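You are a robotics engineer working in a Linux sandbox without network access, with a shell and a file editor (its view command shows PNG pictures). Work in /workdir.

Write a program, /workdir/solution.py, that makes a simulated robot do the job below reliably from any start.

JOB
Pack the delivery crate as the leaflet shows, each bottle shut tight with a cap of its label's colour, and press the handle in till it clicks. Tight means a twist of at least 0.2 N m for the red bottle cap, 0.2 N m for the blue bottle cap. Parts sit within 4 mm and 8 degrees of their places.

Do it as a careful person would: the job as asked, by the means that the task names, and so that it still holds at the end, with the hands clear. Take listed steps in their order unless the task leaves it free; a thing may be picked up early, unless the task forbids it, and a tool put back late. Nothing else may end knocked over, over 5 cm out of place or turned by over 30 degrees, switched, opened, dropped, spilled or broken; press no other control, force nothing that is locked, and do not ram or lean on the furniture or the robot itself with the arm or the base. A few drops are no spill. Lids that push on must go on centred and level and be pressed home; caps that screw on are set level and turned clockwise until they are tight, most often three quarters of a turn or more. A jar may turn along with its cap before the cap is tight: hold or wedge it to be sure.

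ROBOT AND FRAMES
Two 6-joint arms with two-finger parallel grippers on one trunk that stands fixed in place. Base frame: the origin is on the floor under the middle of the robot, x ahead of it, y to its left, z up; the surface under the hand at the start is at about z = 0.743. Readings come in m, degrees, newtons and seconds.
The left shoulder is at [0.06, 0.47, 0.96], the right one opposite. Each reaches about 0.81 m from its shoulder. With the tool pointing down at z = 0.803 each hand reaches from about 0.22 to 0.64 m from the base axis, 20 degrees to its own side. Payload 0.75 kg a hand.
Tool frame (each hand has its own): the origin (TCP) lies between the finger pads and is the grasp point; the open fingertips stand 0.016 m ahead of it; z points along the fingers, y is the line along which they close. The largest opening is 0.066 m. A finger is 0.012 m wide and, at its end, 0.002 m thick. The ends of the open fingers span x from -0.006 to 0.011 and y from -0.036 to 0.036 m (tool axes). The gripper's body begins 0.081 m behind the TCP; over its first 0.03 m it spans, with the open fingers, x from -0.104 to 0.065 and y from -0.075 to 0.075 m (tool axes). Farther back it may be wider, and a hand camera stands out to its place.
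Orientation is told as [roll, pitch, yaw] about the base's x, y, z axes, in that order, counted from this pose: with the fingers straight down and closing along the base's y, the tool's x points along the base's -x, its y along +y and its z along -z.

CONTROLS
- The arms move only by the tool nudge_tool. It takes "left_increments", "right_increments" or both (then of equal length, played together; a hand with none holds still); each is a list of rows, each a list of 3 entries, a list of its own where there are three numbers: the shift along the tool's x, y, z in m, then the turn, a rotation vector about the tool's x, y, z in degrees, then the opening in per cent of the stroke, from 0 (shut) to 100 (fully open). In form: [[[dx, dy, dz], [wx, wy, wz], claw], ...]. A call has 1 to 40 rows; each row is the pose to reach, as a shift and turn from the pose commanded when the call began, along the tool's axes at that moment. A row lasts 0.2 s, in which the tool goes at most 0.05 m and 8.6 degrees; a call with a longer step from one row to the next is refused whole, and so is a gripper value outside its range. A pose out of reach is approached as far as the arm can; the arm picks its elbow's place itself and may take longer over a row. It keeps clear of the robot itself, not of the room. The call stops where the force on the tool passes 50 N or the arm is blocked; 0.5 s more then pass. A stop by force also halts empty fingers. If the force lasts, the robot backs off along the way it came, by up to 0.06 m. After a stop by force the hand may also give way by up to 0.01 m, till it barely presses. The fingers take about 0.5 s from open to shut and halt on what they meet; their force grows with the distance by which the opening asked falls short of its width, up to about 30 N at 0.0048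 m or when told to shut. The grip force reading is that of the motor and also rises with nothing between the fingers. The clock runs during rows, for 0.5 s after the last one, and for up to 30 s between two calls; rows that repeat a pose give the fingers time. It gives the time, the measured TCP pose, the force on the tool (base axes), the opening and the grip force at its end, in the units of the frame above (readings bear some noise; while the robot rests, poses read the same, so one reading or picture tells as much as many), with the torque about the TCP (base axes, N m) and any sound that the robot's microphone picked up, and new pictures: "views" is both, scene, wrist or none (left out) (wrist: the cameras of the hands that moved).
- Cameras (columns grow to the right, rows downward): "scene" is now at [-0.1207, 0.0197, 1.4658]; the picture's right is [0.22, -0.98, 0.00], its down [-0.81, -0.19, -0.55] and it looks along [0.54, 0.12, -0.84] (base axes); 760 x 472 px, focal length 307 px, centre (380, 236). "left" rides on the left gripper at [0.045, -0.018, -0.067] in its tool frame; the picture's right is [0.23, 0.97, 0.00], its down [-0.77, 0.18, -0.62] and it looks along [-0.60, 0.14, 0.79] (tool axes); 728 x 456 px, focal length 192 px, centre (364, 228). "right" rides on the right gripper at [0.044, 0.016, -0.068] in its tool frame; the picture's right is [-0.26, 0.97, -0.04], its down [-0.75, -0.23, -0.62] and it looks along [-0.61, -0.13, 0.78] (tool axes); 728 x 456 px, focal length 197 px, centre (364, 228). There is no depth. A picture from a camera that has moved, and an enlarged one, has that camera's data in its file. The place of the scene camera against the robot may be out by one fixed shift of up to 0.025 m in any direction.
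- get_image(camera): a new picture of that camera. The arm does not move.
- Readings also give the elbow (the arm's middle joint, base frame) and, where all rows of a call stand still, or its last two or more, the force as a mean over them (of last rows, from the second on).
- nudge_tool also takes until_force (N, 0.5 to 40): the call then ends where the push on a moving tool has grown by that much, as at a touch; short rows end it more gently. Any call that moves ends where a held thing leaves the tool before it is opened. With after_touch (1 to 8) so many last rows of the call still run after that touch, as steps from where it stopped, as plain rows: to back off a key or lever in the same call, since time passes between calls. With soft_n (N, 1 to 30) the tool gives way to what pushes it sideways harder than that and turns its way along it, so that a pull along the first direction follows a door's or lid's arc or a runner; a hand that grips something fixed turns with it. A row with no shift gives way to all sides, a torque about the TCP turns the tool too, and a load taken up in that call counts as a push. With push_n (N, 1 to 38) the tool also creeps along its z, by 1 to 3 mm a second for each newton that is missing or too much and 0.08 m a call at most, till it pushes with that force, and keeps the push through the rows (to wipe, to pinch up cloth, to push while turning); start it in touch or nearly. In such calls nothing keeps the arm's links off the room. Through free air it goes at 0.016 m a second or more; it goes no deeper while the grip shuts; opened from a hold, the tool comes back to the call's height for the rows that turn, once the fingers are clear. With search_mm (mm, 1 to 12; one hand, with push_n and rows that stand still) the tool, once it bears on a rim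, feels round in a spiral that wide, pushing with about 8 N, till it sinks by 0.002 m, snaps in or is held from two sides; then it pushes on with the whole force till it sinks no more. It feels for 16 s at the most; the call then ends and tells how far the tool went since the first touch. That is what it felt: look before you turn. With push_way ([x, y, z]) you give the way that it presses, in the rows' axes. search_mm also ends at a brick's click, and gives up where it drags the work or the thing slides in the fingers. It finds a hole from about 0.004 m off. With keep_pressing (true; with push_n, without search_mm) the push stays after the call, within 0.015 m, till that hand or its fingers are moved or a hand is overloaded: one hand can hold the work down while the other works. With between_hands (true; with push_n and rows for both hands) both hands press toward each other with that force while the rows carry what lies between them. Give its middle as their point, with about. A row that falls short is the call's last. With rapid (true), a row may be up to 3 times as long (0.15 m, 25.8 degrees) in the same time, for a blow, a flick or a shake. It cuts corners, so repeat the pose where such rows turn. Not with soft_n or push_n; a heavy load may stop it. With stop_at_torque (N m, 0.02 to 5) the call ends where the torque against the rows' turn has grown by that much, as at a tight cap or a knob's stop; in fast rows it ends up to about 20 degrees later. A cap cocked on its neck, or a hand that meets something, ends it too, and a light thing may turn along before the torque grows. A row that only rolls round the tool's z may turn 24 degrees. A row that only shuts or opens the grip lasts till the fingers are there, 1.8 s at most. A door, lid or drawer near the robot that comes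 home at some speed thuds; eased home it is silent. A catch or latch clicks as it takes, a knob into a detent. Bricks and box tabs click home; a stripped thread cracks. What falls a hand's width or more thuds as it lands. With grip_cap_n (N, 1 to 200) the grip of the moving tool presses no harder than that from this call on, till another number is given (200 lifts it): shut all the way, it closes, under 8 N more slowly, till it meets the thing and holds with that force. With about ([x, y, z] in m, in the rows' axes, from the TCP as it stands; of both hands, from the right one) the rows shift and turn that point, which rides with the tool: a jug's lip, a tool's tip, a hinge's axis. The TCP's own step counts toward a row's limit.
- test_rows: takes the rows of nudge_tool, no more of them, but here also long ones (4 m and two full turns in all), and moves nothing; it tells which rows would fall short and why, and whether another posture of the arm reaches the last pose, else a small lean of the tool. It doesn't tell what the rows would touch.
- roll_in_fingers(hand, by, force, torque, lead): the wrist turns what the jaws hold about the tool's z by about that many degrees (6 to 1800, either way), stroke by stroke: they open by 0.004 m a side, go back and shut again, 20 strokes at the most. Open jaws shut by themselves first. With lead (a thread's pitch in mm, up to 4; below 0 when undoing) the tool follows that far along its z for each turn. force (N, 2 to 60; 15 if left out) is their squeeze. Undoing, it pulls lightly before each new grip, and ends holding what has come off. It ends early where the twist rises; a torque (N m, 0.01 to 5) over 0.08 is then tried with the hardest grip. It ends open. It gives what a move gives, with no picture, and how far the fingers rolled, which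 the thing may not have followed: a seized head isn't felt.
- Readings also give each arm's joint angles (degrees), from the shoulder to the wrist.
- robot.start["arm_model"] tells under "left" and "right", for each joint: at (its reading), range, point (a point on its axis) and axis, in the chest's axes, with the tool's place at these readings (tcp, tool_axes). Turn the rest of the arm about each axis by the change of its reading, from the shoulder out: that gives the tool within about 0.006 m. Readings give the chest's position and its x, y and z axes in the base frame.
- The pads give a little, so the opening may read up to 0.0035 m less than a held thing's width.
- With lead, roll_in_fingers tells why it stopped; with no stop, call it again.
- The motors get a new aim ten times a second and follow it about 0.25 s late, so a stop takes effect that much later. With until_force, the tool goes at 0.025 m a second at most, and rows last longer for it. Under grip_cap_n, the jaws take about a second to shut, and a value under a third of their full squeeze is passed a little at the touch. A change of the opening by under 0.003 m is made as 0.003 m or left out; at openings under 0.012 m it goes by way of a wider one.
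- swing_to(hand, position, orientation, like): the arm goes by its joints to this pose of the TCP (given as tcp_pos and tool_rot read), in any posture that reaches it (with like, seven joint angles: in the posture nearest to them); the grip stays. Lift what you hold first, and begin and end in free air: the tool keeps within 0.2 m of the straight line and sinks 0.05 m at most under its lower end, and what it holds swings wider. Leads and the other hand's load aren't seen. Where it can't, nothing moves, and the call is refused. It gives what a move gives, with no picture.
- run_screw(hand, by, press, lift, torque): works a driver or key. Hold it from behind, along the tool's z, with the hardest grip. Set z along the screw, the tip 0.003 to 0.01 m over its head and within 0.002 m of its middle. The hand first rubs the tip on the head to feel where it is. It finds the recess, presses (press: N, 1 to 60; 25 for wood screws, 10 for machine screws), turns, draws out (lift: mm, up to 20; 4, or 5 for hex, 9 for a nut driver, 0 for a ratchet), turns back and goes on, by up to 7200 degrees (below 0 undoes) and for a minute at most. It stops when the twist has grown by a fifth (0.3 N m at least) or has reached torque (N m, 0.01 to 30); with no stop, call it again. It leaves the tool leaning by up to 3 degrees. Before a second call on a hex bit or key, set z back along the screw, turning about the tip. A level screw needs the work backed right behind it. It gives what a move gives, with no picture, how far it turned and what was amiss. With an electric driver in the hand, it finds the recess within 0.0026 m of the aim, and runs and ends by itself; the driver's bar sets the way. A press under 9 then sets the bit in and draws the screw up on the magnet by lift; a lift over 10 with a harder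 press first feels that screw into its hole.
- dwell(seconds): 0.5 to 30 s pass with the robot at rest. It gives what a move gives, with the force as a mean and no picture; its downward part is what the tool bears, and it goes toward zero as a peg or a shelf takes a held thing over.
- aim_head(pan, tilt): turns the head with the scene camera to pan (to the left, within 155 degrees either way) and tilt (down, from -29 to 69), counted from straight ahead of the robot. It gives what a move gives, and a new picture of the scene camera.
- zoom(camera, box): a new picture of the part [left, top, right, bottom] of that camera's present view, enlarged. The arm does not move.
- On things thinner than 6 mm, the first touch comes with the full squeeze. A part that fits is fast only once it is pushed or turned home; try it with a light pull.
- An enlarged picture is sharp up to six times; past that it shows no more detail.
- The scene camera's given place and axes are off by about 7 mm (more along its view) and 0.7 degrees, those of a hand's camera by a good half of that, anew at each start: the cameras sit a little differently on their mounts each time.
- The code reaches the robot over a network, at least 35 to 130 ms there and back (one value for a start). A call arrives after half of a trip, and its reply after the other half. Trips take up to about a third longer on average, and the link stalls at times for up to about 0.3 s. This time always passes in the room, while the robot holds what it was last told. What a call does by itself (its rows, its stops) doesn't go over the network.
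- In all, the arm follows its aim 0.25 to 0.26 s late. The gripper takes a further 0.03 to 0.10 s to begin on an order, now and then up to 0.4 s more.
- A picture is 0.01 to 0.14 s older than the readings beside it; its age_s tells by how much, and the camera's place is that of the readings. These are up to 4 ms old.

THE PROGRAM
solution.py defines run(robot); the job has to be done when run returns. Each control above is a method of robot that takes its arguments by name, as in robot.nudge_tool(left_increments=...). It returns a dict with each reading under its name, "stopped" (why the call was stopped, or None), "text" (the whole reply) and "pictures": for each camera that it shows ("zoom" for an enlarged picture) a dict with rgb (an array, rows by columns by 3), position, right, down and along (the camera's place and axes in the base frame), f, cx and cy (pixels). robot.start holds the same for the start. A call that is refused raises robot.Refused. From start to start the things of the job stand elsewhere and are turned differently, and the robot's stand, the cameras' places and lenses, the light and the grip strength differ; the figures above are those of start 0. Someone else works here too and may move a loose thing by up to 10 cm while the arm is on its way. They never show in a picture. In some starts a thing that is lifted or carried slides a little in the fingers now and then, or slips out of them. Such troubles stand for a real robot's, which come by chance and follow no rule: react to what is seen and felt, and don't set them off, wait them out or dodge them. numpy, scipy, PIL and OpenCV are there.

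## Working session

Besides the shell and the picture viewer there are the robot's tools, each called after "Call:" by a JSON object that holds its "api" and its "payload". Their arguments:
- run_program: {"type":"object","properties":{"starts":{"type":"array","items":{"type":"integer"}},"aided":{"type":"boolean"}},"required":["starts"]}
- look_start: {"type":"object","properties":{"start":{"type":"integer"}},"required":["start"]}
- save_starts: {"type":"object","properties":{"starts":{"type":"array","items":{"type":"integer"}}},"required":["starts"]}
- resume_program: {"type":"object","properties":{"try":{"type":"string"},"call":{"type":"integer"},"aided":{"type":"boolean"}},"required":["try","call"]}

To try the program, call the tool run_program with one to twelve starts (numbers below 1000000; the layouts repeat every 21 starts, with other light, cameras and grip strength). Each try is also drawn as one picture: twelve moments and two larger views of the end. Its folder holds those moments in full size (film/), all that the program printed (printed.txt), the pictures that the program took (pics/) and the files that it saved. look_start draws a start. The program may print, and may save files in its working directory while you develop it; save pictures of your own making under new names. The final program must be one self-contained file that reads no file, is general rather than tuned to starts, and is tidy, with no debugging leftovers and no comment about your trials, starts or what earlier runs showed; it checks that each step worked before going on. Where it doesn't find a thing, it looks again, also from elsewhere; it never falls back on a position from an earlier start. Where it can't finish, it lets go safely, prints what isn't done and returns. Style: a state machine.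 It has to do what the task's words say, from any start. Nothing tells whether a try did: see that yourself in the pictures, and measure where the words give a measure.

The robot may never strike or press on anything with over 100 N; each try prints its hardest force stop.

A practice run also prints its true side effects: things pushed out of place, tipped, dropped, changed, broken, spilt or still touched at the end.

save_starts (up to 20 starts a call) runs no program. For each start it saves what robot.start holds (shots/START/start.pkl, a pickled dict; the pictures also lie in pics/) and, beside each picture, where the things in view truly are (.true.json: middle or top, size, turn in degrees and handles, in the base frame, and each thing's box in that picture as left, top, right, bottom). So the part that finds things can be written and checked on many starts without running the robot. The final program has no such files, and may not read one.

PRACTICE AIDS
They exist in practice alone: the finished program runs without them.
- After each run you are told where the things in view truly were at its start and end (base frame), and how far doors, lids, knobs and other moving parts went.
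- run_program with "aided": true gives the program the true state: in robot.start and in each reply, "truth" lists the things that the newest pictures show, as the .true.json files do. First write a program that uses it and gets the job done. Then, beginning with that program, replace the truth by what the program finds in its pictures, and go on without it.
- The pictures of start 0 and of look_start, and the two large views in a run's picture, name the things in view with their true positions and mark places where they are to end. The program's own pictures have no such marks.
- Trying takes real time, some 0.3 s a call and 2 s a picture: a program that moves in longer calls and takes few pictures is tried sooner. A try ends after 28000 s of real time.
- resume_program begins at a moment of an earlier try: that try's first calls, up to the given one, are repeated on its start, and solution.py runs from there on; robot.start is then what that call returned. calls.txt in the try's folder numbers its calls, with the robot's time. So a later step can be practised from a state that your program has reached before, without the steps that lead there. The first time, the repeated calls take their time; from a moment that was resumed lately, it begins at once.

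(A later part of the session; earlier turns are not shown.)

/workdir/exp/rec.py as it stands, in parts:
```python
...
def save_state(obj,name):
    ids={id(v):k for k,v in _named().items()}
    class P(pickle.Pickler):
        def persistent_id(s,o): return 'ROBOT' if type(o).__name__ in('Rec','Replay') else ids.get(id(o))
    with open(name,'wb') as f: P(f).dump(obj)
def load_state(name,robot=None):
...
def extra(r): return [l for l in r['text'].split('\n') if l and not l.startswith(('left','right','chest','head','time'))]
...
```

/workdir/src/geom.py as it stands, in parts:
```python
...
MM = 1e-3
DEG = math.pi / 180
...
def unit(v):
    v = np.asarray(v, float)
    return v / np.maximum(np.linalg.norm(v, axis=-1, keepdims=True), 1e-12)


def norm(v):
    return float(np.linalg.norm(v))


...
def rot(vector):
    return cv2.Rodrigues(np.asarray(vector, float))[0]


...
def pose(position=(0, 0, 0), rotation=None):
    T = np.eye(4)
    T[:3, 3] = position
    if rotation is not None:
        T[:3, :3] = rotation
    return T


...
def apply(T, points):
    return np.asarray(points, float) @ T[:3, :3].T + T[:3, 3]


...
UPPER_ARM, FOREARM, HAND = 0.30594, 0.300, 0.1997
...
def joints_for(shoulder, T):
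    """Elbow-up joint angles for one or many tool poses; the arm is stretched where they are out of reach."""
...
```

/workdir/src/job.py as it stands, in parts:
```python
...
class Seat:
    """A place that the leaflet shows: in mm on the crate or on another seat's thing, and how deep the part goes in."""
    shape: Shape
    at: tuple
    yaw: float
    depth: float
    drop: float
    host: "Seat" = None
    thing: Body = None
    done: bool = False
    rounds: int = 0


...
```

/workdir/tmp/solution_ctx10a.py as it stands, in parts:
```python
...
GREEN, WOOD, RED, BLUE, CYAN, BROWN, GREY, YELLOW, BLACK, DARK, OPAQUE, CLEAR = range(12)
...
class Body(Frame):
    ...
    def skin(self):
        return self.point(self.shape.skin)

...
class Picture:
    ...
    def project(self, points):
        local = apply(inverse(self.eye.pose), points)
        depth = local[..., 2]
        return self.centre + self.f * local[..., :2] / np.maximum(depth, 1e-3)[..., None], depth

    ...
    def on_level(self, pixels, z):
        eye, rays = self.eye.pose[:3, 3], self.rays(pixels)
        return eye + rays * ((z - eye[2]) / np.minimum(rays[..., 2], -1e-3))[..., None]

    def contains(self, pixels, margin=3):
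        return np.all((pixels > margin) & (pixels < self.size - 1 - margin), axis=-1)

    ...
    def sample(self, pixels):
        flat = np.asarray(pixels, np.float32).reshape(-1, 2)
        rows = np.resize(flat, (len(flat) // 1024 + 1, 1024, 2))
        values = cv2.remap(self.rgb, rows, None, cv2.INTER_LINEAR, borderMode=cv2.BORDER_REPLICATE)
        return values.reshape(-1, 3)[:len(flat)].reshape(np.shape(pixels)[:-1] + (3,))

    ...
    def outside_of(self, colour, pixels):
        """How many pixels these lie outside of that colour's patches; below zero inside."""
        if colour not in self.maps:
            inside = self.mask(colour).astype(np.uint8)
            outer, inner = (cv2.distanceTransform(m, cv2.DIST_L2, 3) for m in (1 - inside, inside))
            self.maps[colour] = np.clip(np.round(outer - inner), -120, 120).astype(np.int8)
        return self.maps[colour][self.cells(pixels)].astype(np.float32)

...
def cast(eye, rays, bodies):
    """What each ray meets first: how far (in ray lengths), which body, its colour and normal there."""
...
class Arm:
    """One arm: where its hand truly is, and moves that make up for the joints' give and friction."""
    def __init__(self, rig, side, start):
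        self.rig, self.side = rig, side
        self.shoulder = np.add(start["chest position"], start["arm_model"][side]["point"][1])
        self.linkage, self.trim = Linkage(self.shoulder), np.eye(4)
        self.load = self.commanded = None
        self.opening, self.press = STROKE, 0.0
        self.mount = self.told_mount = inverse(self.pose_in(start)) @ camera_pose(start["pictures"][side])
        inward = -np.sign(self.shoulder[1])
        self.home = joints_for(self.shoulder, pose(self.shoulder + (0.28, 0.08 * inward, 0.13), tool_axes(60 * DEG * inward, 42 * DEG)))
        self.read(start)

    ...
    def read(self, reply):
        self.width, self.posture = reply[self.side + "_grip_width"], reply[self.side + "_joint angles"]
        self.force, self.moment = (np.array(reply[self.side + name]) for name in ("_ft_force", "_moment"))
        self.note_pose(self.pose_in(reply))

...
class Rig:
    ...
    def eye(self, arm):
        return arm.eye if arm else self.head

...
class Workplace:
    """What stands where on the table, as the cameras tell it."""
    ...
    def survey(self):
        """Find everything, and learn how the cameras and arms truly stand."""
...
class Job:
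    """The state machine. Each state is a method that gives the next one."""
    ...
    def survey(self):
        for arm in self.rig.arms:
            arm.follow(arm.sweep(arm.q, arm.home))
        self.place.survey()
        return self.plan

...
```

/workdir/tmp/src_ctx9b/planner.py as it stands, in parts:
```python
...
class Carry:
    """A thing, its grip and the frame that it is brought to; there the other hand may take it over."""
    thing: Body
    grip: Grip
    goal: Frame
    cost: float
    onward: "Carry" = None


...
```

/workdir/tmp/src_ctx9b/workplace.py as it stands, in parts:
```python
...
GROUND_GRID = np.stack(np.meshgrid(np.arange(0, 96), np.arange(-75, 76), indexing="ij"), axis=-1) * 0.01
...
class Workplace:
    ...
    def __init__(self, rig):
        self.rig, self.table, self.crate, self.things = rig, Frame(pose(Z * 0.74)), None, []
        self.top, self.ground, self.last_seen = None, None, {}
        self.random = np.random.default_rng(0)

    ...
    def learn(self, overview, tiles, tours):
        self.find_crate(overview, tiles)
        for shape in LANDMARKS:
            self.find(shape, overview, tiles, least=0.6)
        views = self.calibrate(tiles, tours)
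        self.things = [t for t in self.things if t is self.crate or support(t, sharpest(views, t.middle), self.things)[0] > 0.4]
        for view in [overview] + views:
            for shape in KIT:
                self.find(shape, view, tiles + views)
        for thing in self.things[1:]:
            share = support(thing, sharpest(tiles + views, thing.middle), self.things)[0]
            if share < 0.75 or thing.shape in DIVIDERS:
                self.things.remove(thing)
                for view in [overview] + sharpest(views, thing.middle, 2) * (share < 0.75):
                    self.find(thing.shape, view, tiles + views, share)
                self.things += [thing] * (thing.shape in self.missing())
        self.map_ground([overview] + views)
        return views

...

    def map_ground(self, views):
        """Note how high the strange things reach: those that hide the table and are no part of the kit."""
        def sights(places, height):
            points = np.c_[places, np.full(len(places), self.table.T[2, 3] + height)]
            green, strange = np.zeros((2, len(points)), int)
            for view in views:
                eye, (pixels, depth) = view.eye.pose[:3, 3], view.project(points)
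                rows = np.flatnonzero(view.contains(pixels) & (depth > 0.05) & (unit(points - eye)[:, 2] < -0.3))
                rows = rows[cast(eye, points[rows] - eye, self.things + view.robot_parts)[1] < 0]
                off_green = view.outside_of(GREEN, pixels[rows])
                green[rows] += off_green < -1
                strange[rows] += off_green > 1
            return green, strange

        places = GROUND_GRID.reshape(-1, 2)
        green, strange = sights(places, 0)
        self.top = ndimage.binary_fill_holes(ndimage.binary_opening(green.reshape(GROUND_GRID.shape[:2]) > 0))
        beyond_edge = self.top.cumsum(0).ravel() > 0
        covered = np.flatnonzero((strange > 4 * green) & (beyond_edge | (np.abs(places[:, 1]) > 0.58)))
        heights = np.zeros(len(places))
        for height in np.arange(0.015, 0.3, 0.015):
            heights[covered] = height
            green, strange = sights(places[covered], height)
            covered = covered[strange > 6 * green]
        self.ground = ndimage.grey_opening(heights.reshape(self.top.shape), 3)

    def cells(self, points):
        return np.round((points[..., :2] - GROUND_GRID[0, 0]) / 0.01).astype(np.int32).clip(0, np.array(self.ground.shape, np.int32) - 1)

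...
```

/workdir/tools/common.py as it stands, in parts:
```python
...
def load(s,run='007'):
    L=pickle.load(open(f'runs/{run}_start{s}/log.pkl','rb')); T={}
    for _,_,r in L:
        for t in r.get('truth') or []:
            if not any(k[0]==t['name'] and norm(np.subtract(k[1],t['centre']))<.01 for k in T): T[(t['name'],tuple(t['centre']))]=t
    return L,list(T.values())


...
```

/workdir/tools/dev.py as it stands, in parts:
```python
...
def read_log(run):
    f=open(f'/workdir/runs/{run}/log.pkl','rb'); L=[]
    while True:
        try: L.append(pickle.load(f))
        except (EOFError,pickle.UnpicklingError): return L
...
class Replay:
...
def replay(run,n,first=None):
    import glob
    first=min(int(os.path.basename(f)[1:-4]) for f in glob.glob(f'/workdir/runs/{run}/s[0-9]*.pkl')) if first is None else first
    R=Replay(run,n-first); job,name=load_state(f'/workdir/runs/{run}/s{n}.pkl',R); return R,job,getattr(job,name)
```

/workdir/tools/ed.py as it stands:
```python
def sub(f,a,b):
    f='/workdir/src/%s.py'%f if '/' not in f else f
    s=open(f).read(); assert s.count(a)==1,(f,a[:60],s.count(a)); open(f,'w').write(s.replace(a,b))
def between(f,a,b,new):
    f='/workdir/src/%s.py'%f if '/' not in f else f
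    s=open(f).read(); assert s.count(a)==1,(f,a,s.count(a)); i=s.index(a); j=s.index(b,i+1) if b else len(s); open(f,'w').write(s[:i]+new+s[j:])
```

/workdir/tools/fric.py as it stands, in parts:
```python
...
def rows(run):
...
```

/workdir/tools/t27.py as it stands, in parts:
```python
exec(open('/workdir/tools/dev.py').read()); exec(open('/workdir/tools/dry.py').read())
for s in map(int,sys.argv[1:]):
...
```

```bash
cd /workdir/tools && mkdir -p ../tmp/surveys && cat > t78.py <<'EOF'
# cache surveys: tmp/surveys/<start>.pkl = (job, views given to map_ground)
exec(open('/workdir/tools/dev.py').read())
def read_log(run):
    f=open(f'/workdir/runs/{run}/log.pkl','rb'); return [pickle.load(f) for _ in range(56)]
_m=Workplace.map_ground
def mg(w,views): global V; V=views; _m(w,views)
Workplace.map_ground=mg
for run in sys.argv[1:]:
    s=int(run.split('start')[1]); R=Replay(run); job=Job(R)
    try: job.survey()
    except BaseException as e: print(run,'fails',repr(e)); continue
    for v in V: v.maps={}; v.rgb=v.rgb.astype(np.float16)
    save_state((job,V),f'/workdir/tmp/surveys/{s}.pkl')
EOF
export OMP_NUM_THREADS=1; R=($(cd ../runs; ls -d 049* 047* 043* 042* 034*)); (python3 t78.py ${R[@]:0:19} &  python3 t78.py ${R[@]:19}; wait) 2>&1 | tail; ls ../tmp/surveys | wc -l; sed -n '/^class Picture/,/^def cast/p' ../src/vision.py
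```

```text
Still running in the background as job /tmp/bash_jobs.1000/f090d909eb72 (pid 14378).
```

```bash
cat /tmp/bash_jobs.1000/f090d909eb72/stdout; cd /workdir
```

```text
38
class Picture:
    """A picture taken from the frame eye, with the robot's parts where they were at the time."""

    def __init__(self, data, eye, gains, robot_parts):
        self.eye, self.robot_parts, self.f = eye, robot_parts, data["f"]
        self.centre = np.array([data["cx"], data["cy"]]) - 0.5
        self.rgb = cv2.GaussianBlur(data["rgb"].astype(np.float32) * np.float32(gains), (0, 0), 0.7)
        self.size = np.array(self.rgb.shape[1::-1])
        self.level = float(np.percentile(self.rgb[::8, ::8, 1], 85))
        self.maps = {}

    def colour_cast(self, table):
        """The gains that give the table its usual green."""
        points = np.array(list(itertools.product(np.linspace(0.25, 0.7, 30), np.linspace(-0.5, 0.5, 60), [table])))
        eye = self.eye.pose[:3, 3]
        pixels, depth = self.project(points)
        rgb = self.sample(pixels[self.contains(pixels) & (depth > 0) & (cast(eye, points - eye, self.robot_parts)[1] < 0)])
        hues = np.stack(chroma(rgb[rgb[:, 1] > 0.4 * self.level]), axis=1)
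        peak = np.median(hues, axis=0)
        for share in (70, 50, 50):
            gaps = np.linalg.norm(hues - peak, axis=1)
            peak = np.median(hues[gaps <= np.percentile(gaps, share)], axis=0)
        red, blue = np.mean(HUES[GREEN], axis=0) - peak
        return np.exp([red, 0, blue])

    def project(self, points):
        local = apply(inverse(self.eye.pose), points)
        depth = local[..., 2]
        return self.centre + self.f * local[..., :2] / np.maximum(depth, 1e-3)[..., None], depth

    def rays(self, pixels):
        """Directions whose length along the camera's axis is one."""
        flat = (np.asarray(pixels, float) - self.centre) / self.f
        return np.concatenate([flat, np.ones(flat.shape[:-1] + (1,))], axis=-1) @ self.eye.pose[:3, :3].T

    def on_level(self, pixels, z):
        eye, rays = self.eye.pose[:3, 3], self.rays(pixels)
        return eye + rays * ((z - eye[2]) / np.minimum(rays[..., 2], -1e-3))[..., None]

    def contains(self, pixels, margin=3):
        return np.all((pixels > margin) & (pixels < self.size - 1 - margin), axis=-1)

    def may_show(self, body):
        pixels, depth = self.project(body.point(body.shape.corners))
        return depth.max() > 0 and np.all(pixels.max(0) > 0) and np.all(pixels.min(0) < self.size)

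    def sample(self, pixels):
        flat = np.asarray(pixels, np.float32).reshape(-1, 2)
        rows = np.resize(flat, (len(flat) // 1024 + 1, 1024, 2))
        values = cv2.remap(self.rgb, rows, None, cv2.INTER_LINEAR, borderMode=cv2.BORDER_REPLICATE)
        return values.reshape(-1, 3)[:len(flat)].reshape(np.shape(pixels)[:-1] + (3,))

    def likeness(self, rgb, colour):
        """From 0 to 1, how much these values look like that colour (one, or one for each)."""
        a, b = (np.clip((c + 2) * 50 + 0.5, 0, 200).astype(int) for c in chroma(rgb))
        share = COLOUR_TABLE[colour, a, b]
        light = rgb.max(-1) / self.level
        black = np.maximum(share * np.clip((0.8 - light) / 0.25, 0, 1), np.clip((0.4 - light) / 0.15, 0, 1))
        return np.where(colour >= BLACK, black, share)

    def mask(self, colour):
        return cv2.blur(self.likeness(self.rgb, colour).astype(np.float32), (3, 3)) > 0.45

    def cells(self, pixels):
        return tuple(np.clip(pixels[..., k] + 0.5, 0, self.size[k] - 1).astype(int) for k in (1, 0))

    def outside_of(self, colour, pixels):
        """How many pixels these lie outside of that colour's patches; below zero inside."""
        if colour not in self.maps:
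            inside = self.mask(colour).astype(np.uint8)
            outer, inner = (cv2.distanceTransform(m, cv2.DIST_L2, 3) for m in (1 - inside, inside))
            self.maps[colour] = np.clip(np.round(outer - inner), -120, 120).astype(np.int8)
        return self.maps[colour][self.cells(pixels)].astype(np.float32)

    def off_edge(self, pixels, normals):
        """How many pixels these lie from an edge that faces their way."""
        if "edges" not in self.maps:
            grey = np.sqrt(self.rgb.max(-1) / self.level) * 400
            du, dv = (cv2.Sobel(grey, cv2.CV_32F, *order) for order in ((1, 0), (0, 1)))
            edges, facing = cv2.Canny(du.astype(np.int16), dv.astype(np.int16), 50, 110) > 0, np.arctan2(dv, du)
            gaps = [cv2.distanceTransform(np.uint8(~edges | (abs(wrap(facing - k * math.pi / 8, math.pi)) > 0.4)), cv2.DIST_L2, 3)
                    for k in range(8)]
            self.maps["edges"] = np.minimum(gaps, 120).astype(np.uint8)
        facing = np.round(np.arctan2(normals[:, 1], normals[:, 0]) * 8 / math.pi).astype(int) % 8
        return self.maps["edges"][(facing, *self.cells(pixels))].astype(np.float32)

    def patches(self, colour, scene):
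        """The pixels of each patch of that colour which the scene's bodies do not account for."""
        mask = self.mask(colour)[::2, ::2]
        pixels = np.argwhere(mask)[:, ::-1] * 2
        taken = np.zeros_like(mask)
        taken[mask] = np.isin(cast(self.eye.pose[:3, 3], self.rays(pixels), scene)[2], (colour, BROWN, OPAQUE))
        left = mask & ~ndimage.binary_dilation(taken, iterations=2)
        labels, count = ndimage.label(ndimage.binary_dilation(left))
        return [np.argwhere((labels == k) & left)[:, ::-1] * 2 for k in np.flatnonzero(np.bincount(labels[left]) > 12)]


def cast(eye, rays, bodies):
```

```bash
cd /workdir/tools && cat > t79.py <<'EOF'
# rectified views of a cached survey, with the top map's outline
exec(open('/workdir/tools/dev.py').read())
def survey(s):
    job,V=load_state(f'/workdir/tmp/surveys/{s}.pkl')
    for v in V: v.rgb=v.rgb.astype(np.float32)
    return job,V
def rect(w,v,G):
    pts=np.c_[G.reshape(-1,2),np.full(G.size//2,w.table.T[2,3])]; eye=v.eye.pose[:3,3]; px,d=v.project(pts)
    ok=v.contains(px)&(d>.05)&(unit(pts-eye)[:,2]<-.3); rows=np.flatnonzero(ok); ok[rows[cast(eye,pts[rows]-eye,w.things+v.robot_parts)[1]>=0]]=False
    im=np.clip(v.sample(px)/v.level*170,0,255)*ok[:,None]
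    return im.reshape(*G.shape[:2],3),ok.reshape(G.shape[:2]),((v.outside_of(GREEN,px)<-1)&ok).reshape(G.shape[:2])
if __name__=='__main__':
    job,V=survey(sys.argv[1]); w=job.place
    G=np.stack(np.meshgrid(np.arange(0,.96,.005),np.arange(-.75,.76,.005),indexing='ij'),-1); ims=[]
    top=np.kron(w.top,np.ones((2,2)))>0; edge=top&~ndimage.binary_erosion(top)
    for v in V:
        im,ok,g=rect(w,v,G); im[g&~ndimage.binary_erosion(g)]=(255,255,0); im[edge]=(255,0,0); ims.append(im[::-1,::-1,::-1].astype(np.uint8))
    ims+=[ims[0]*0]*3
    cv2.imwrite(sys.argv[2],np.vstack([np.hstack(ims[k:k+4]) for k in range(0,16,4)]))
EOF
OMP_NUM_THREADS=1 python3 t79.py 4212 ../tmp/n4.png
```

```text
(no output)
```

View /workdir/tmp/n4.png

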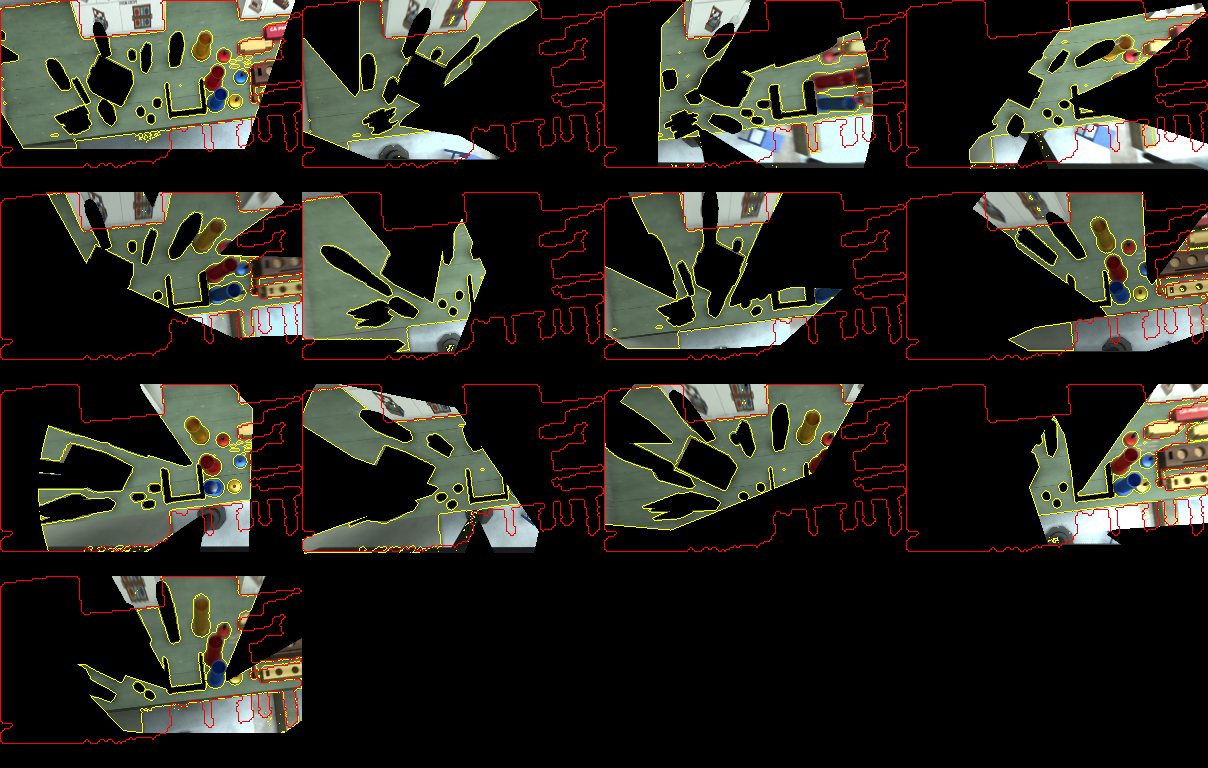

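```bash
cd /workdir && PYTHONPATH=tools python3 - <<'EOF'
from ed import sub, between
s=open('src/workplace.py').read()
a=s.index('    def map_ground(self, views):'); b=s.index('    def cells(self, points):')
new='''    def open_to(self, view, places, height=0.0):
        """Which of these places, so high over the table, a view looks down on unhindered; and their pixels."""
        points = np.c_[places, np.full(len(places), self.table.T[2, 3] + height)]
        eye, (pixels, depth) = view.eye.pose[:3, 3], view.project(points)
        rows = np.flatnonzero(view.contains(pixels) & (depth > 0.05) & (unit(points - eye)[:, 2] < -0.3))
        rows = rows[cast(eye, points[rows] - eye, self.things + view.robot_parts)[1] < 0]
        return rows, pixels[rows]

    def find_edge(self, views):
        """Find the table's near edge: the line before all things at which the most views step from its green to another shade."""
        places = np.array(list(itertools.product(np.arange(0.05, 0.5, 0.004), np.arange(-0.5, 0.5, 0.02))))
        votes, feet = np.zeros(len(places)), np.vstack([thing.skin[:, :2] for thing in self.things])
        for view in views:
            rows, pixels = self.open_to(view, places)
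            near, far = (view.project(view.on_level(pixels, self.table.T[2, 3]) + X * side * 5 * MM)[0] for side in (-1, 1))
            step = np.abs(np.log((view.sample(near) + 5) / (view.sample(far) + 5))).max(1)
            votes[rows] += (view.outside_of(GREEN, far) < 0) * np.minimum(step, 0.3)
        lines = []
        for inward in (rot(Z * angle * DEG)[:2, 0] for angle in np.arange(-40, 40, 0.5)):
            offsets = (feet @ inward).min() - np.arange(0, 0.2, 0.002)
            scores = np.exp(-((places @ inward - offsets[:, None]) / (5 * MM)) ** 2) @ votes
            lines.append((scores.max(), *inward, offsets[scores.argmax()]))
        self.edge = np.array(max(lines)[1:])

    def inside_edge(self, points):
        """How far these lie beyond the table's near edge."""
        return points[..., :2] @ self.edge[:2] - self.edge[2]

    def map_ground(self, views):
        """Note how high the strange things reach: those that hide the table and are no part of the kit."""
        def sights(places, height):
            green, strange = np.zeros((2, len(places)), int)
            for view in views:
                rows, pixels = self.open_to(view, places, height)
                off_green = view.outside_of(GREEN, pixels)
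                green[rows] += off_green < -1
                strange[rows] += off_green > 1
            return green, strange

        places = GROUND_GRID.reshape(-1, 2)
        green, strange = sights(places, 0)
        beyond_edge = self.inside_edge(places) > 0
        self.top = ndimage.binary_fill_holes(ndimage.binary_opening(((green > 0) & beyond_edge).reshape(GROUND_GRID.shape[:2])))
        covered = np.flatnonzero((strange > 4 * green) & (beyond_edge | (np.abs(places[:, 1]) > 0.58)))
        heights = np.zeros(len(places))
        for height in np.arange(0.015, 0.3, 0.015):
            heights[covered] = height
            green, strange = sights(places[covered], height)
            covered = covered[strange > 6 * green]
        self.ground = ndimage.grey_opening(heights.reshape(self.top.shape), 3)

'''
s=s[:a]+new+s[b:]
s=s.replace("self.top, self.ground, self.last_seen = None, None, {}","self.edge, self.top, self.ground, self.last_seen = None, None, None, {}")
s=s.replace("""        self.map_ground([overview] + views)
        return views""","""        self.find_edge([overview] + views)
        self.map_ground([overview] + views)
        return views""")
open('src/workplace.py','w').write(s)
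EOF
cd tools; cat > t80.py <<'EOF'
__name__='x'; exec(open('t79.py').read())
import glob
ims=[]; G=np.stack(np.meshgrid(np.arange(.1,.45,.004),np.arange(-.5,.55,.004),indexing='ij'),-1)
for s in sorted((int(os.path.basename(f)[:-4]) for f in glob.glob('../tmp/surveys/*.pkl')),key=lambda s:(s%21,s)):
    job,V=survey(s); w=job.place; old=w.top; t0=time.time(); w.find_edge(V); t1=time.time()-t0; w.map_ground(V)
    print('L%d %d: %.1f deg x0=%.0f things %.0f, old false %d|'%(s%21,s,math.atan2(w.edge[1],w.edge[0])/DEG,w.edge[2]/w.edge[0]/MM,min(w.inside_edge(t.skin).min() for t in w.things)/MM,(old&(w.inside_edge(GROUND_GRID)<-.035)&(GROUND_GRID[...,0]>.2)).sum()),end=' ')
    save_state((job,'plan'),f'/workdir/tmp/j{s%21}.pkl')
    im=rect(w,V[0],G)[0]; im[(np.abs(w.inside_edge(G))<.002)&(np.arange(G.shape[1])%12<4)]=(255,0,0); ims.append(im[::-1,::-1,::-1].astype(np.uint8))
ims+=[ims[0]*0]*5; print(t1)
cv2.imwrite('../tmp/n5.png',np.vstack([np.hstack(ims[k:k+5]) for k in range(0,40,5)]))
EOF
OMP_NUM_THREADS=1 python3 t80.py
```

```text
Traceback (most recent call last):
  File "/workdir/tools/t80.py", line 1, in <module>
    __name__='x'; exec(open('t79.py').read())
                  ~~~~^^^^^^^^^^^^^^^^^^^^^^^
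  File "<string>", line 2, in <module>
  File "<string>", line 4, in <module>
  File "src/planner.py", line 45, in <module>
    @dataclass
     ^^^^^^^^^
AttributeError: 'NoneType' object has no attribute '__dict__'. Did you mean: '__dir__'?
```

View /workdir/tmp/n5.png

```text
The path /workdir/tmp/n5.png does not exist. Please provide a valid path.
```

```bash
cd /workdir && sed -i 's/onward: "Carry" = None/onward: object = None/' src/planner.py && sed -i 's/host: "Seat" = None/host: object = None/' src/job.py && cd tools && sed -i "s/^if __name__=='__main__':/if sys.argv[0]=='t79.py':/" t79.py && sed -i "s/^__name__='x'; //" t80.py && OMP_NUM_THREADS=1 python3 t80.py
```

```text
L0 3150: -1.0 deg x0=254 things 34, old false 8| L0 35007: -1.0 deg x0=256 things 34, old false 177| L1 2101: -0.5 deg x0=265 things 0, old false 0| L2 2102: 7.5 deg x0=268 things 14, old false 0| L2 4202: 7.5 deg x0=260 things 14, old false 176| L3 1011: 0.5 deg x0=200 things 22, old false 0| L3 3153: 0.5 deg x0=197 things 24, old false 0| L4 1012: -4.0 deg x0=227 things 32, old false 0| L4 3154: -4.0 deg x0=227 things 32, old false 0| L5 2105: -5.5 deg x0=209 things 34, old false 0| L6 2022: -1.5 deg x0=224 things 20, old false 0| L6 3156: -2.0 deg x0=223 things 22, old false 0| L7 2107: -2.5 deg x0=234 things 16, old false 22| L8 1016: -7.5 deg x0=261 things 16, old false 0| L8 2108: -7.0 deg x0=255 things 16, old false 468| L8 4208: -7.5 deg x0=253 things 16, old false 4| L9 2109: -6.0 deg x0=267 things 48, old false 0| L9 4209: -6.0 deg x0=265 things 48, old false 0| L10 1018: -2.5 deg x0=274 things 30, old false 0| L10 3160: -2.0 deg x0=267 things 30, old false 0| L10 4210: -2.0 deg x0=275 things 30, old false 1| L11 2111: -8.0 deg x0=275 things 24, old false 56| L12 1020: 7.0 deg x0=318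 things 20, old false 33| L12 2112: 7.0 deg x0=319 things 20, old false 114| L12 4212: 7.0 deg x0=314 things 20, old false 592| L13 13: 5.5 deg x0=182 things 10, old false 0| L13 3163: 6.0 deg x0=182 things 12, old false 0| L14 14: 3.0 deg x0=212 things 2, old false 0| L15 15: -6.5 deg x0=272 things 18, old false 8| L15 3165: -6.5 deg x0=274 things 16, old false 0| L16 16: 7.0 deg x0=243 things 18, old false 0| L17 17: 0.0 deg x0=214 things 30, old false 0| L18 18: 12.5 deg x0=289 things 22, old false 0| L18 4218: 12.5 deg x0=287 things 22, old false 0| L19 19: -13.0 deg x0=235 things 18, old false 0| L19 3169: -13.5 deg x0=232 things 18, old false 0| L20 20: -9.5 deg x0=247 things 34, old false 0| L20 999998: -10.0 deg x0=248 things 34, old false 0| 0.7768454551696777
```

View /workdir/tmp/n5.png

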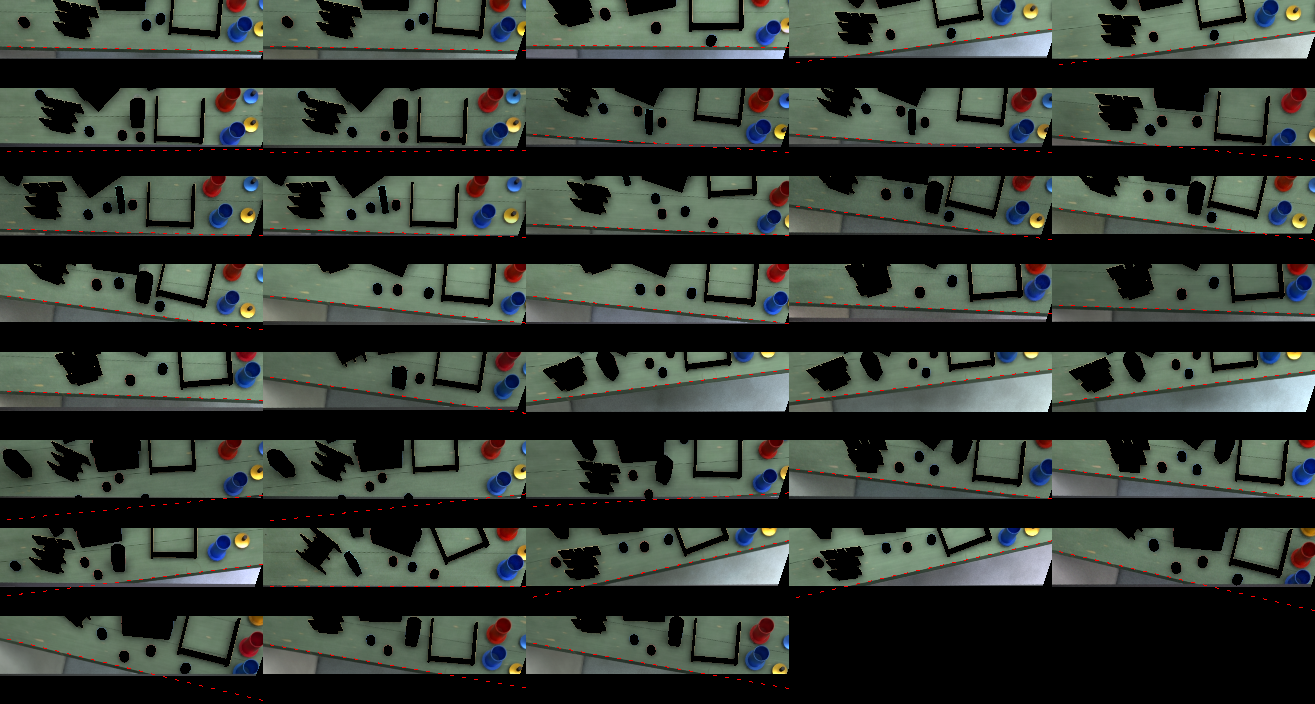

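```bash
cd /workdir && sed -i 's/np.arange(0, 0.2, 0.002)/np.arange(-0.02, 0.2, 0.002)/' src/workplace.py; cd tools; cat > t81.py <<'EOF'
exec(open('/workdir/tools/dev.py').read())
L=read_log('049_start4218')
for n in (274,284,288,296): print(n,L[n][0],extra(L[n][2]),[k for k in L[n][2] if not k.startswith(('left','right'))])
EOF
python3 t81.py; for p in 026 030 034 042 043 047; do ./ev.sh $p; done | grep "held thing left" | cut -c1-260; grep -h -B12 "!!.*left the tool" ../runs/0{26,30,34,42,43,47}*/trace.txt | grep -E "APPROACH" | awk '{print $4}' | sort | uniq -c; cat dry.py mc.py; awk '$2>195' ../runs/048_start4208/calls.txt | awk '{printf "%s:%s:%s ", $1,$2,substr($4,1,2)}'
```

```text
274 nudge_tool [] ['stopped', 'text', 'time', 'chest position', 'chest axes', 'head pan, tilt', 'truth', 'pictures']
284 nudge_tool [] ['stopped', 'text', 'time', 'chest position', 'chest axes', 'head pan, tilt', 'truth', 'pictures']
288 nudge_tool [] ['stopped', 'text', 'time', 'chest position', 'chest axes', 'head pan, tilt', 'truth', 'pictures']
296 nudge_tool [] ['stopped', 'text', 'time', 'chest position', 'chest axes', 'head pan, tilt', 'truth', 'pictures']
== 026_start4: 56 gone RB [611 95 799]|106 found RB [611 95 799] lean 0 |317 thud held thing left r5|326 gone RB [611 94 799]|376 found RB [611 95 799] lean 0 |376 SB ice pack unseen|430 SB ice pack unseen|434 gone RB [611 95 799]|484 found RB [611 95 799] lea
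== 030_start6: 422 held thing left r3|423 stopped (left hand): the held thing left the tool; the commanded pose is now the measured one|481 found RB [510 -71 814] lean 0 |559 held thing left r3|618 SB red bottle unseen|672 SB red bottle unseen|726 SB red bottl
== 030_start10: 1117 held thing left r7|1133 found H [384 -204 744] lean 90 |1178 snap |1218 end 2299s cpu 150s 268 MB undone 0|
== 030_start12: 424 held thing left r4|483 SB blue bottle unseen|537 SB blue bottle unseen|591 SB blue bottle unseen|645 SB blue bottle unseen|699 SB blue bottle unseen|699 end 1398s cpu 192s 282 MB undone 7|
== 034_start13: 295 thud held thing left r10|312 found BB [387 386 796] lean 0 |934 snap |955 end 1604s cpu 252s 389 MB undone 0|
== 034_start15: 332 held thing left r3|349 found RB [539 277 800] lean 0 |898 SB blue cap catches on the rim|1340 snap |1361 end 2043s cpu 278s 315 MB undone 0|
== 034_start17: 175 SB short divider catches on the rim|466 held thing left r9|483 found BB [540 -90 763] lean 90 |964 thud held thing left r6|981 found RC [289 -80 746] lean 180 |1179 snap |1200 end 1806s cpu 254s 651 MB undone 0|
== 043_start2108: 115 held thing left r4|133 found LD [492 81 770] lean 0 |367 held thing left r3|385 found BB [321 -27 806] lean 0 |599 held thing left r3|616 found RB [268 21 806] lean 0 |1221 snap |1242 end 1959s cpu 297s 378 MB undone 0|
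== 047_start3156: 156 shifted SD [-5.4 0.2 0]|905 held thing left r4|922 found H [322 -125 757] lean 90 |991 snap |1012 end 1564s cpu 221s 341 MB undone 0|
== 047_start3160: 413 held thing left r3|430 found BB [658 -293 803] lean 0 |442 held thing left r3|459 found BB [658 -292 803] lean 0 |1280 snap |1301 end 1937s cpu 267s 322 MB undone 0|
== 047_start3165: 118 shifted RB [2.7 1.5 0]|1095 held thing left r7|1112 found H [364 -217 741] lean 90 |1161 snap |1202 end 1831s cpu 244s 324 MB undone 0|
      6 BB
      3 H
      1 IP
      3 RB
      1 RC
def teleport(job,arm,q):
    job.planner.route(arm,q); arm.note_pose(forward(arm.shoulder,q)[0])
def dry_carry(job):
    c=job.carry; t=c.thing; out=''
    while c:
        arm=c.grip.arm; o=job.rig.other(arm); job.carry=c
        out+=' %s w%.0f t%.0f/%.0f>%s'%(arm.side[0],c.grip.width/MM,180-lean_of(t.pose@c.grip.T)/DEG,180-lean_of(c.goal.pose@c.grip.T)/DEG,'air' if c.onward else 'SEAT' if job.depth else 'table%.0f'%(lean_of(c.goal.pose)/DEG))
        try:
            if not o.load and not o.at_home: teleport(job,o,o.home)
            arm.opening=arm.width=c.grip.opening; teleport(job,arm,arm.joints(backed_off(t.pose@c.grip.T,STANDOFF)))
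            arm.note_pose(forward(arm.shoulder,arm.joints(t.pose@c.grip.T))[0]); arm.opening=0; arm.width=c.grip.width; t.put(t.pose,arm.hand); arm.load=t
            if o.load:
                o.load=None; o.opening=o.width=o.width+.02; o.note_pose(forward(o.shoulder,o.joints(backed_off(o.hand.T,STANDOFF)))[0]); teleport(job,o,o.home)
            else:
                t0=arm.torques(arm.q)[1]; ps=job.planner.lift_off(arm); d=norm((ps[-1]-arm.hand.T)[:2,3]); arm.note_pose(forward(arm.shoulder,arm.joints(ps[-1]))[0])
                if t0>7.6: out+=' TAU %.1f>%.1f(%.0f)'%(t0,arm.torques(arm.q)[1],d/MM)
            teleport(job,arm,arm.joints(job.hand_at(0 if c.onward else job.hover)))
        except Setback as e: out+=' NOWAY(load %s)'%bool(arm.load); arm.load=t; o.load=None; t.T=inverse(c.grip.T)
        arm.note_pose(forward(arm.shoulder,arm.joints(job.hand_at(0)))[0])
        last,c=c,c.onward
    t.put(last.goal.pose,last.goal.parent); arm.load=None; arm.opening=arm.width=arm.width+.012; arm.note_pose(forward(arm.shoulder,arm.joints(backed_off(arm.hand.T,STANDOFF)))[0])
    if job.depth: job.seat.thing,job.seat.done=t,True
    return out
Workplace.glance=lambda w:[]; Workplace.take_stock=lambda w,v:0
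# Monte Carlo dry runs of the planner: mc.py first last jitter_mm ; sample k uses layout k%21
exec(open('/workdir/tools/dev.py').read()); exec(open('/workdir/tools/dry.py').read())
LINK=np.load('/workdir/tmp/linkages.npy').reshape(-1,15)
def sample(k,jit):
    rnd=np.random.default_rng(k); job,_=load_state(f'/workdir/tmp/j{k%21}.pkl'); w=job.place
    for a in w.rig.arms: a.linkage.errors=rnd.normal(size=15)*LINK.std(0)*1.15; a.note_pose(forward(a.shoulder,a.home)[0])
    for t in w.things:
        if t.shape in (STAND,*DIVIDERS): continue
        T=t.T
        for _ in range(30):
            t.T=inverse(w.table.T)@nudged(pose(t.middle),rnd.normal(size=6)*sliding(jit*MM,jit*DEG*(.4 if t.shape in(CRATE,HANDLE) else 2)))@shifted(t.pose,-t.middle)
            far=min(norm((t.middle-a.shoulder)[:2]) for a in w.rig.arms)
            if jit<2 or min(t.gap(o) for o in w.things if o is not t)>.015 and t.skin[:,0].min()>.19 and far<.73 and w.above_ground(t.skin).min()>-.002: break
            t.T=T
    return job
def dry(job,verbose=False):
    out=''
    while True:
        try:
            if job.plan().__name__!='approach': return out
            c=job.carry; r=dry_carry(job)
            if verbose or 'NOWAY' in r: out+=' | %s[%.0f]%s'%(short(c.thing),c.cost,r)
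            if job.depth and job.seat.host:
                a,f,n=job.planner.stroke(c.thing); teleport(job,job.rig.other(a),job.rig.other(a).home); a.opening=a.width=CAP_OPENING
                P=c.thing.point(pinch_point(c.thing))+.025*Z; teleport(job,a,a.joints(pose(P)@f)); a.note_pose(forward(a.shoulder,a.joints(pose(P,rot(-Z*n*DEG*job.place.random.random()))@f))[0])
            if job.depth and job.seat.shape is HANDLE:
                a,T=job.planner.push(c.thing,Z*169.8*job.mm,.01); teleport(job,job.rig.other(a),job.rig.other(a).home); a.opening=a.width=.01
                teleport(job,a,a.joints(shifted(c.thing.pose@T,.02*Z))); teleport(job,a,a.home)
        except Setback as e: return out+' | FAIL %s %s'%(e,[t.middle[:2].round(2) for t in job.loose_things(job.seat.shape)])
if __name__=='__main__':
    t0=time.time(); ks=range(int(sys.argv[1]),int(sys.argv[2]))
    for k in ks:
        out=dry(sample(k,float(sys.argv[3])),len(ks)==1)
        if out: print(k,'L%d'%(k%21),out,flush=True)
    print('done',len(ks),'%.0fs'%(time.time()-t0))
134:196.3:nu 135:200.1:nu 136:201.1:dw 137:201.2:zo 138:201.2:zo 139:201.3:ge 140:203.9:nu 141:205.1:nu 142:206.2:nu 143:207.3:dw 144:207.3:zo 145:207.3:zo 146:207.4:ge 147:213.7:nu 148:214.7:dw 149:214.7:zo 150:214.8:zo 151:214.8:ge 152:216.9:nu 153:218.3:nu 154:220.6:nu 155:221.6:dw 156:221.7:zo 157:221.7:zo 158:221.8:ge 159:224.1:nu 160:225.3:nu 161:226.4:nu 162:227.6:nu 163:228.6:dw 164:228.7:zo 165:228.7:zo 166:228.8:ge 167:230.5:nu 168:231.5:nu 169:233.0:nu 170:234.1:dw 171:234.1:zo 172:234.2:zo 173:234.2:ge 174:235.2:zo 175:235.3:ge 176:235.5:ge 177:238.7:sw 178:243.1:nu 179:244.1:dw 180:244.2:zo 181:244.2:zo 182:244.3:ge 183:246.9:nu 184:248.1:nu 185:249.2:nu 186:250.2:dw 187:250.3:zo 188:250.3:zo 189:250.4:ge 190:255.7:nu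 191:256.4:sw 192:257.4:nu 193:258.5:nu 194:259.4:nu 195:262.8:nu 196:264.2:nu 197:265.4:dw 198:265.4:zo 199:265.5:ge 200:265.6:ge 201:265.9:zo 202:265.9:zo 203:265.9:zo 204:266.0:zo 205:266.0:zo 206:266.1:ge 207:266.1:ge 208:270.8:zo 209:270.9:ge 210:271.1:ge 211:275.5:sw 212:278.9:nu 213:279.9:dw 214:279.9:zo 215:280.0:zo 216:280.0:ge 217:282.8:nu 218:284.0:nu 219:285.1:nu 220:286.2:dw 221:286.2:zo 222:286.2:zo 223:286.3:ge 224:289.2:nu 225:290.2:dw 226:290.2:zo 227:290.3:zo 228:290.3:ge 229:292.5:nu 230:294.1:nu 231:294.9:nu 232:296.0:nu 233:297.6:nu 234:298.6:dw 235:298.6:zo 236:298.7:zo 237:298.7:ge 238:299.6:zo 239:299.7:ge 240:299.9:ge 241:305.5:nu 242:306.4:nu 243:310.9:nu 244:311.8:nu 245:312.8:dw 246:312.9:zo 247:312.9:ge 248:313.1:ge 249:317.8:zo 250:317.9:ge 251:318.1:ge 252:322.7:zo 253:322.7:ge 254:322.9:ge 255:327.9:zo 256:327.9:ge 257:328.1:ge 
```

```bash
cd /workdir/tools; cat > t81.py <<'EOF'
exec(open('/workdir/tools/dev.py').read())
R,job,st=replay('049_start4218',271)
print(R.start['arm_model']['right']['range'])
_f=Arm.follow
def f(a,path,*b,**k):
    r=_f(a,path,*b,**k); print(R.n,'want',(path[-1]/DEG).round(1),'aim',(joints_for(a.shoulder,a.commanded)/DEG).round(1),'got',(a.q/DEG).round(1),'r %.1f'%(norm(apply(a.commanded,-HAND*Z)-a.shoulder)/MM)); return r
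Arm.follow=f
try: job.run(st)
except Diverged: pass
EOF
OMP_NUM_THREADS=1 timeout 100 python3 t81.py 2>&1 | head -9
```

```text
[[-175.0, 175.0], [-104.0, 70.0], [0.0, 0.0], [2.0, 178.0], [-175.0, 175.0], [-105.0, 126.0], [-175.0, 175.0]]
272 want [ 24.1  67.7  42.7  57.2  22.4 -69.3] aim [ 24.3  67.2  41.5  57.2  22.5 -69.1] got [ 24.   67.8  42.7  57.7  22.6 -69.5] r 585.0
274 want [ 24.1  65.   43.3  53.5  23.7 -65. ] aim [ 24.1  62.6  43.2  53.5  23.7 -64.8] got [ 24.1  65.4  43.3  53.   23.7 -64.5] r 582.7
279 want [  41.    57.6   60.1   56.3   83.9 -120.7] aim [  41.3   57.1   59.1   56.7   83.9 -120.9] got [  41.1   58.8   58.6   56.1   84.1 -120. ] r 554.1
284 want [  42.1   75.7   27.1   53.5  103.3 -115.6] aim [  42.4   75.2   26.1   53.6  103.5 -115.4] got [  41.9   69.8   38.5   53.3   97.2 -118.2] r 600.9
285 want [  42.1   75.9   27.    53.5  103.3 -115.6] aim [  42.4   75.5   26.2   53.5  103.4 -115.4] got [  41.8   69.8   38.8   53.4   97.  -118.1] r 600.8
286 want [  41.8   69.8   38.8   53.4   97.  -118.1] aim [  41.8   68.4   38.3   53.6   97.2 -118.1] got [  41.7   66.4   45.8   54.1   92.7 -118.9] r 589.2
288 want [  37.7   68.2   37.4   52.8   99.3 -115.6] aim [  37.4   67.7   36.3   53.    99.6 -115.4] got [  37.2   64.5   47.    53.2   94.1 -117.7] r 591.5
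296 want [ -9.5 -27.1 120.2  40.7  74.1 -76.5] aim [ -9.7 -27.8 119.   40.8  74.2 -76.3] got [ -9.6 -33.9 123.8  39.3  74.1 -72. ] r 357.4
```

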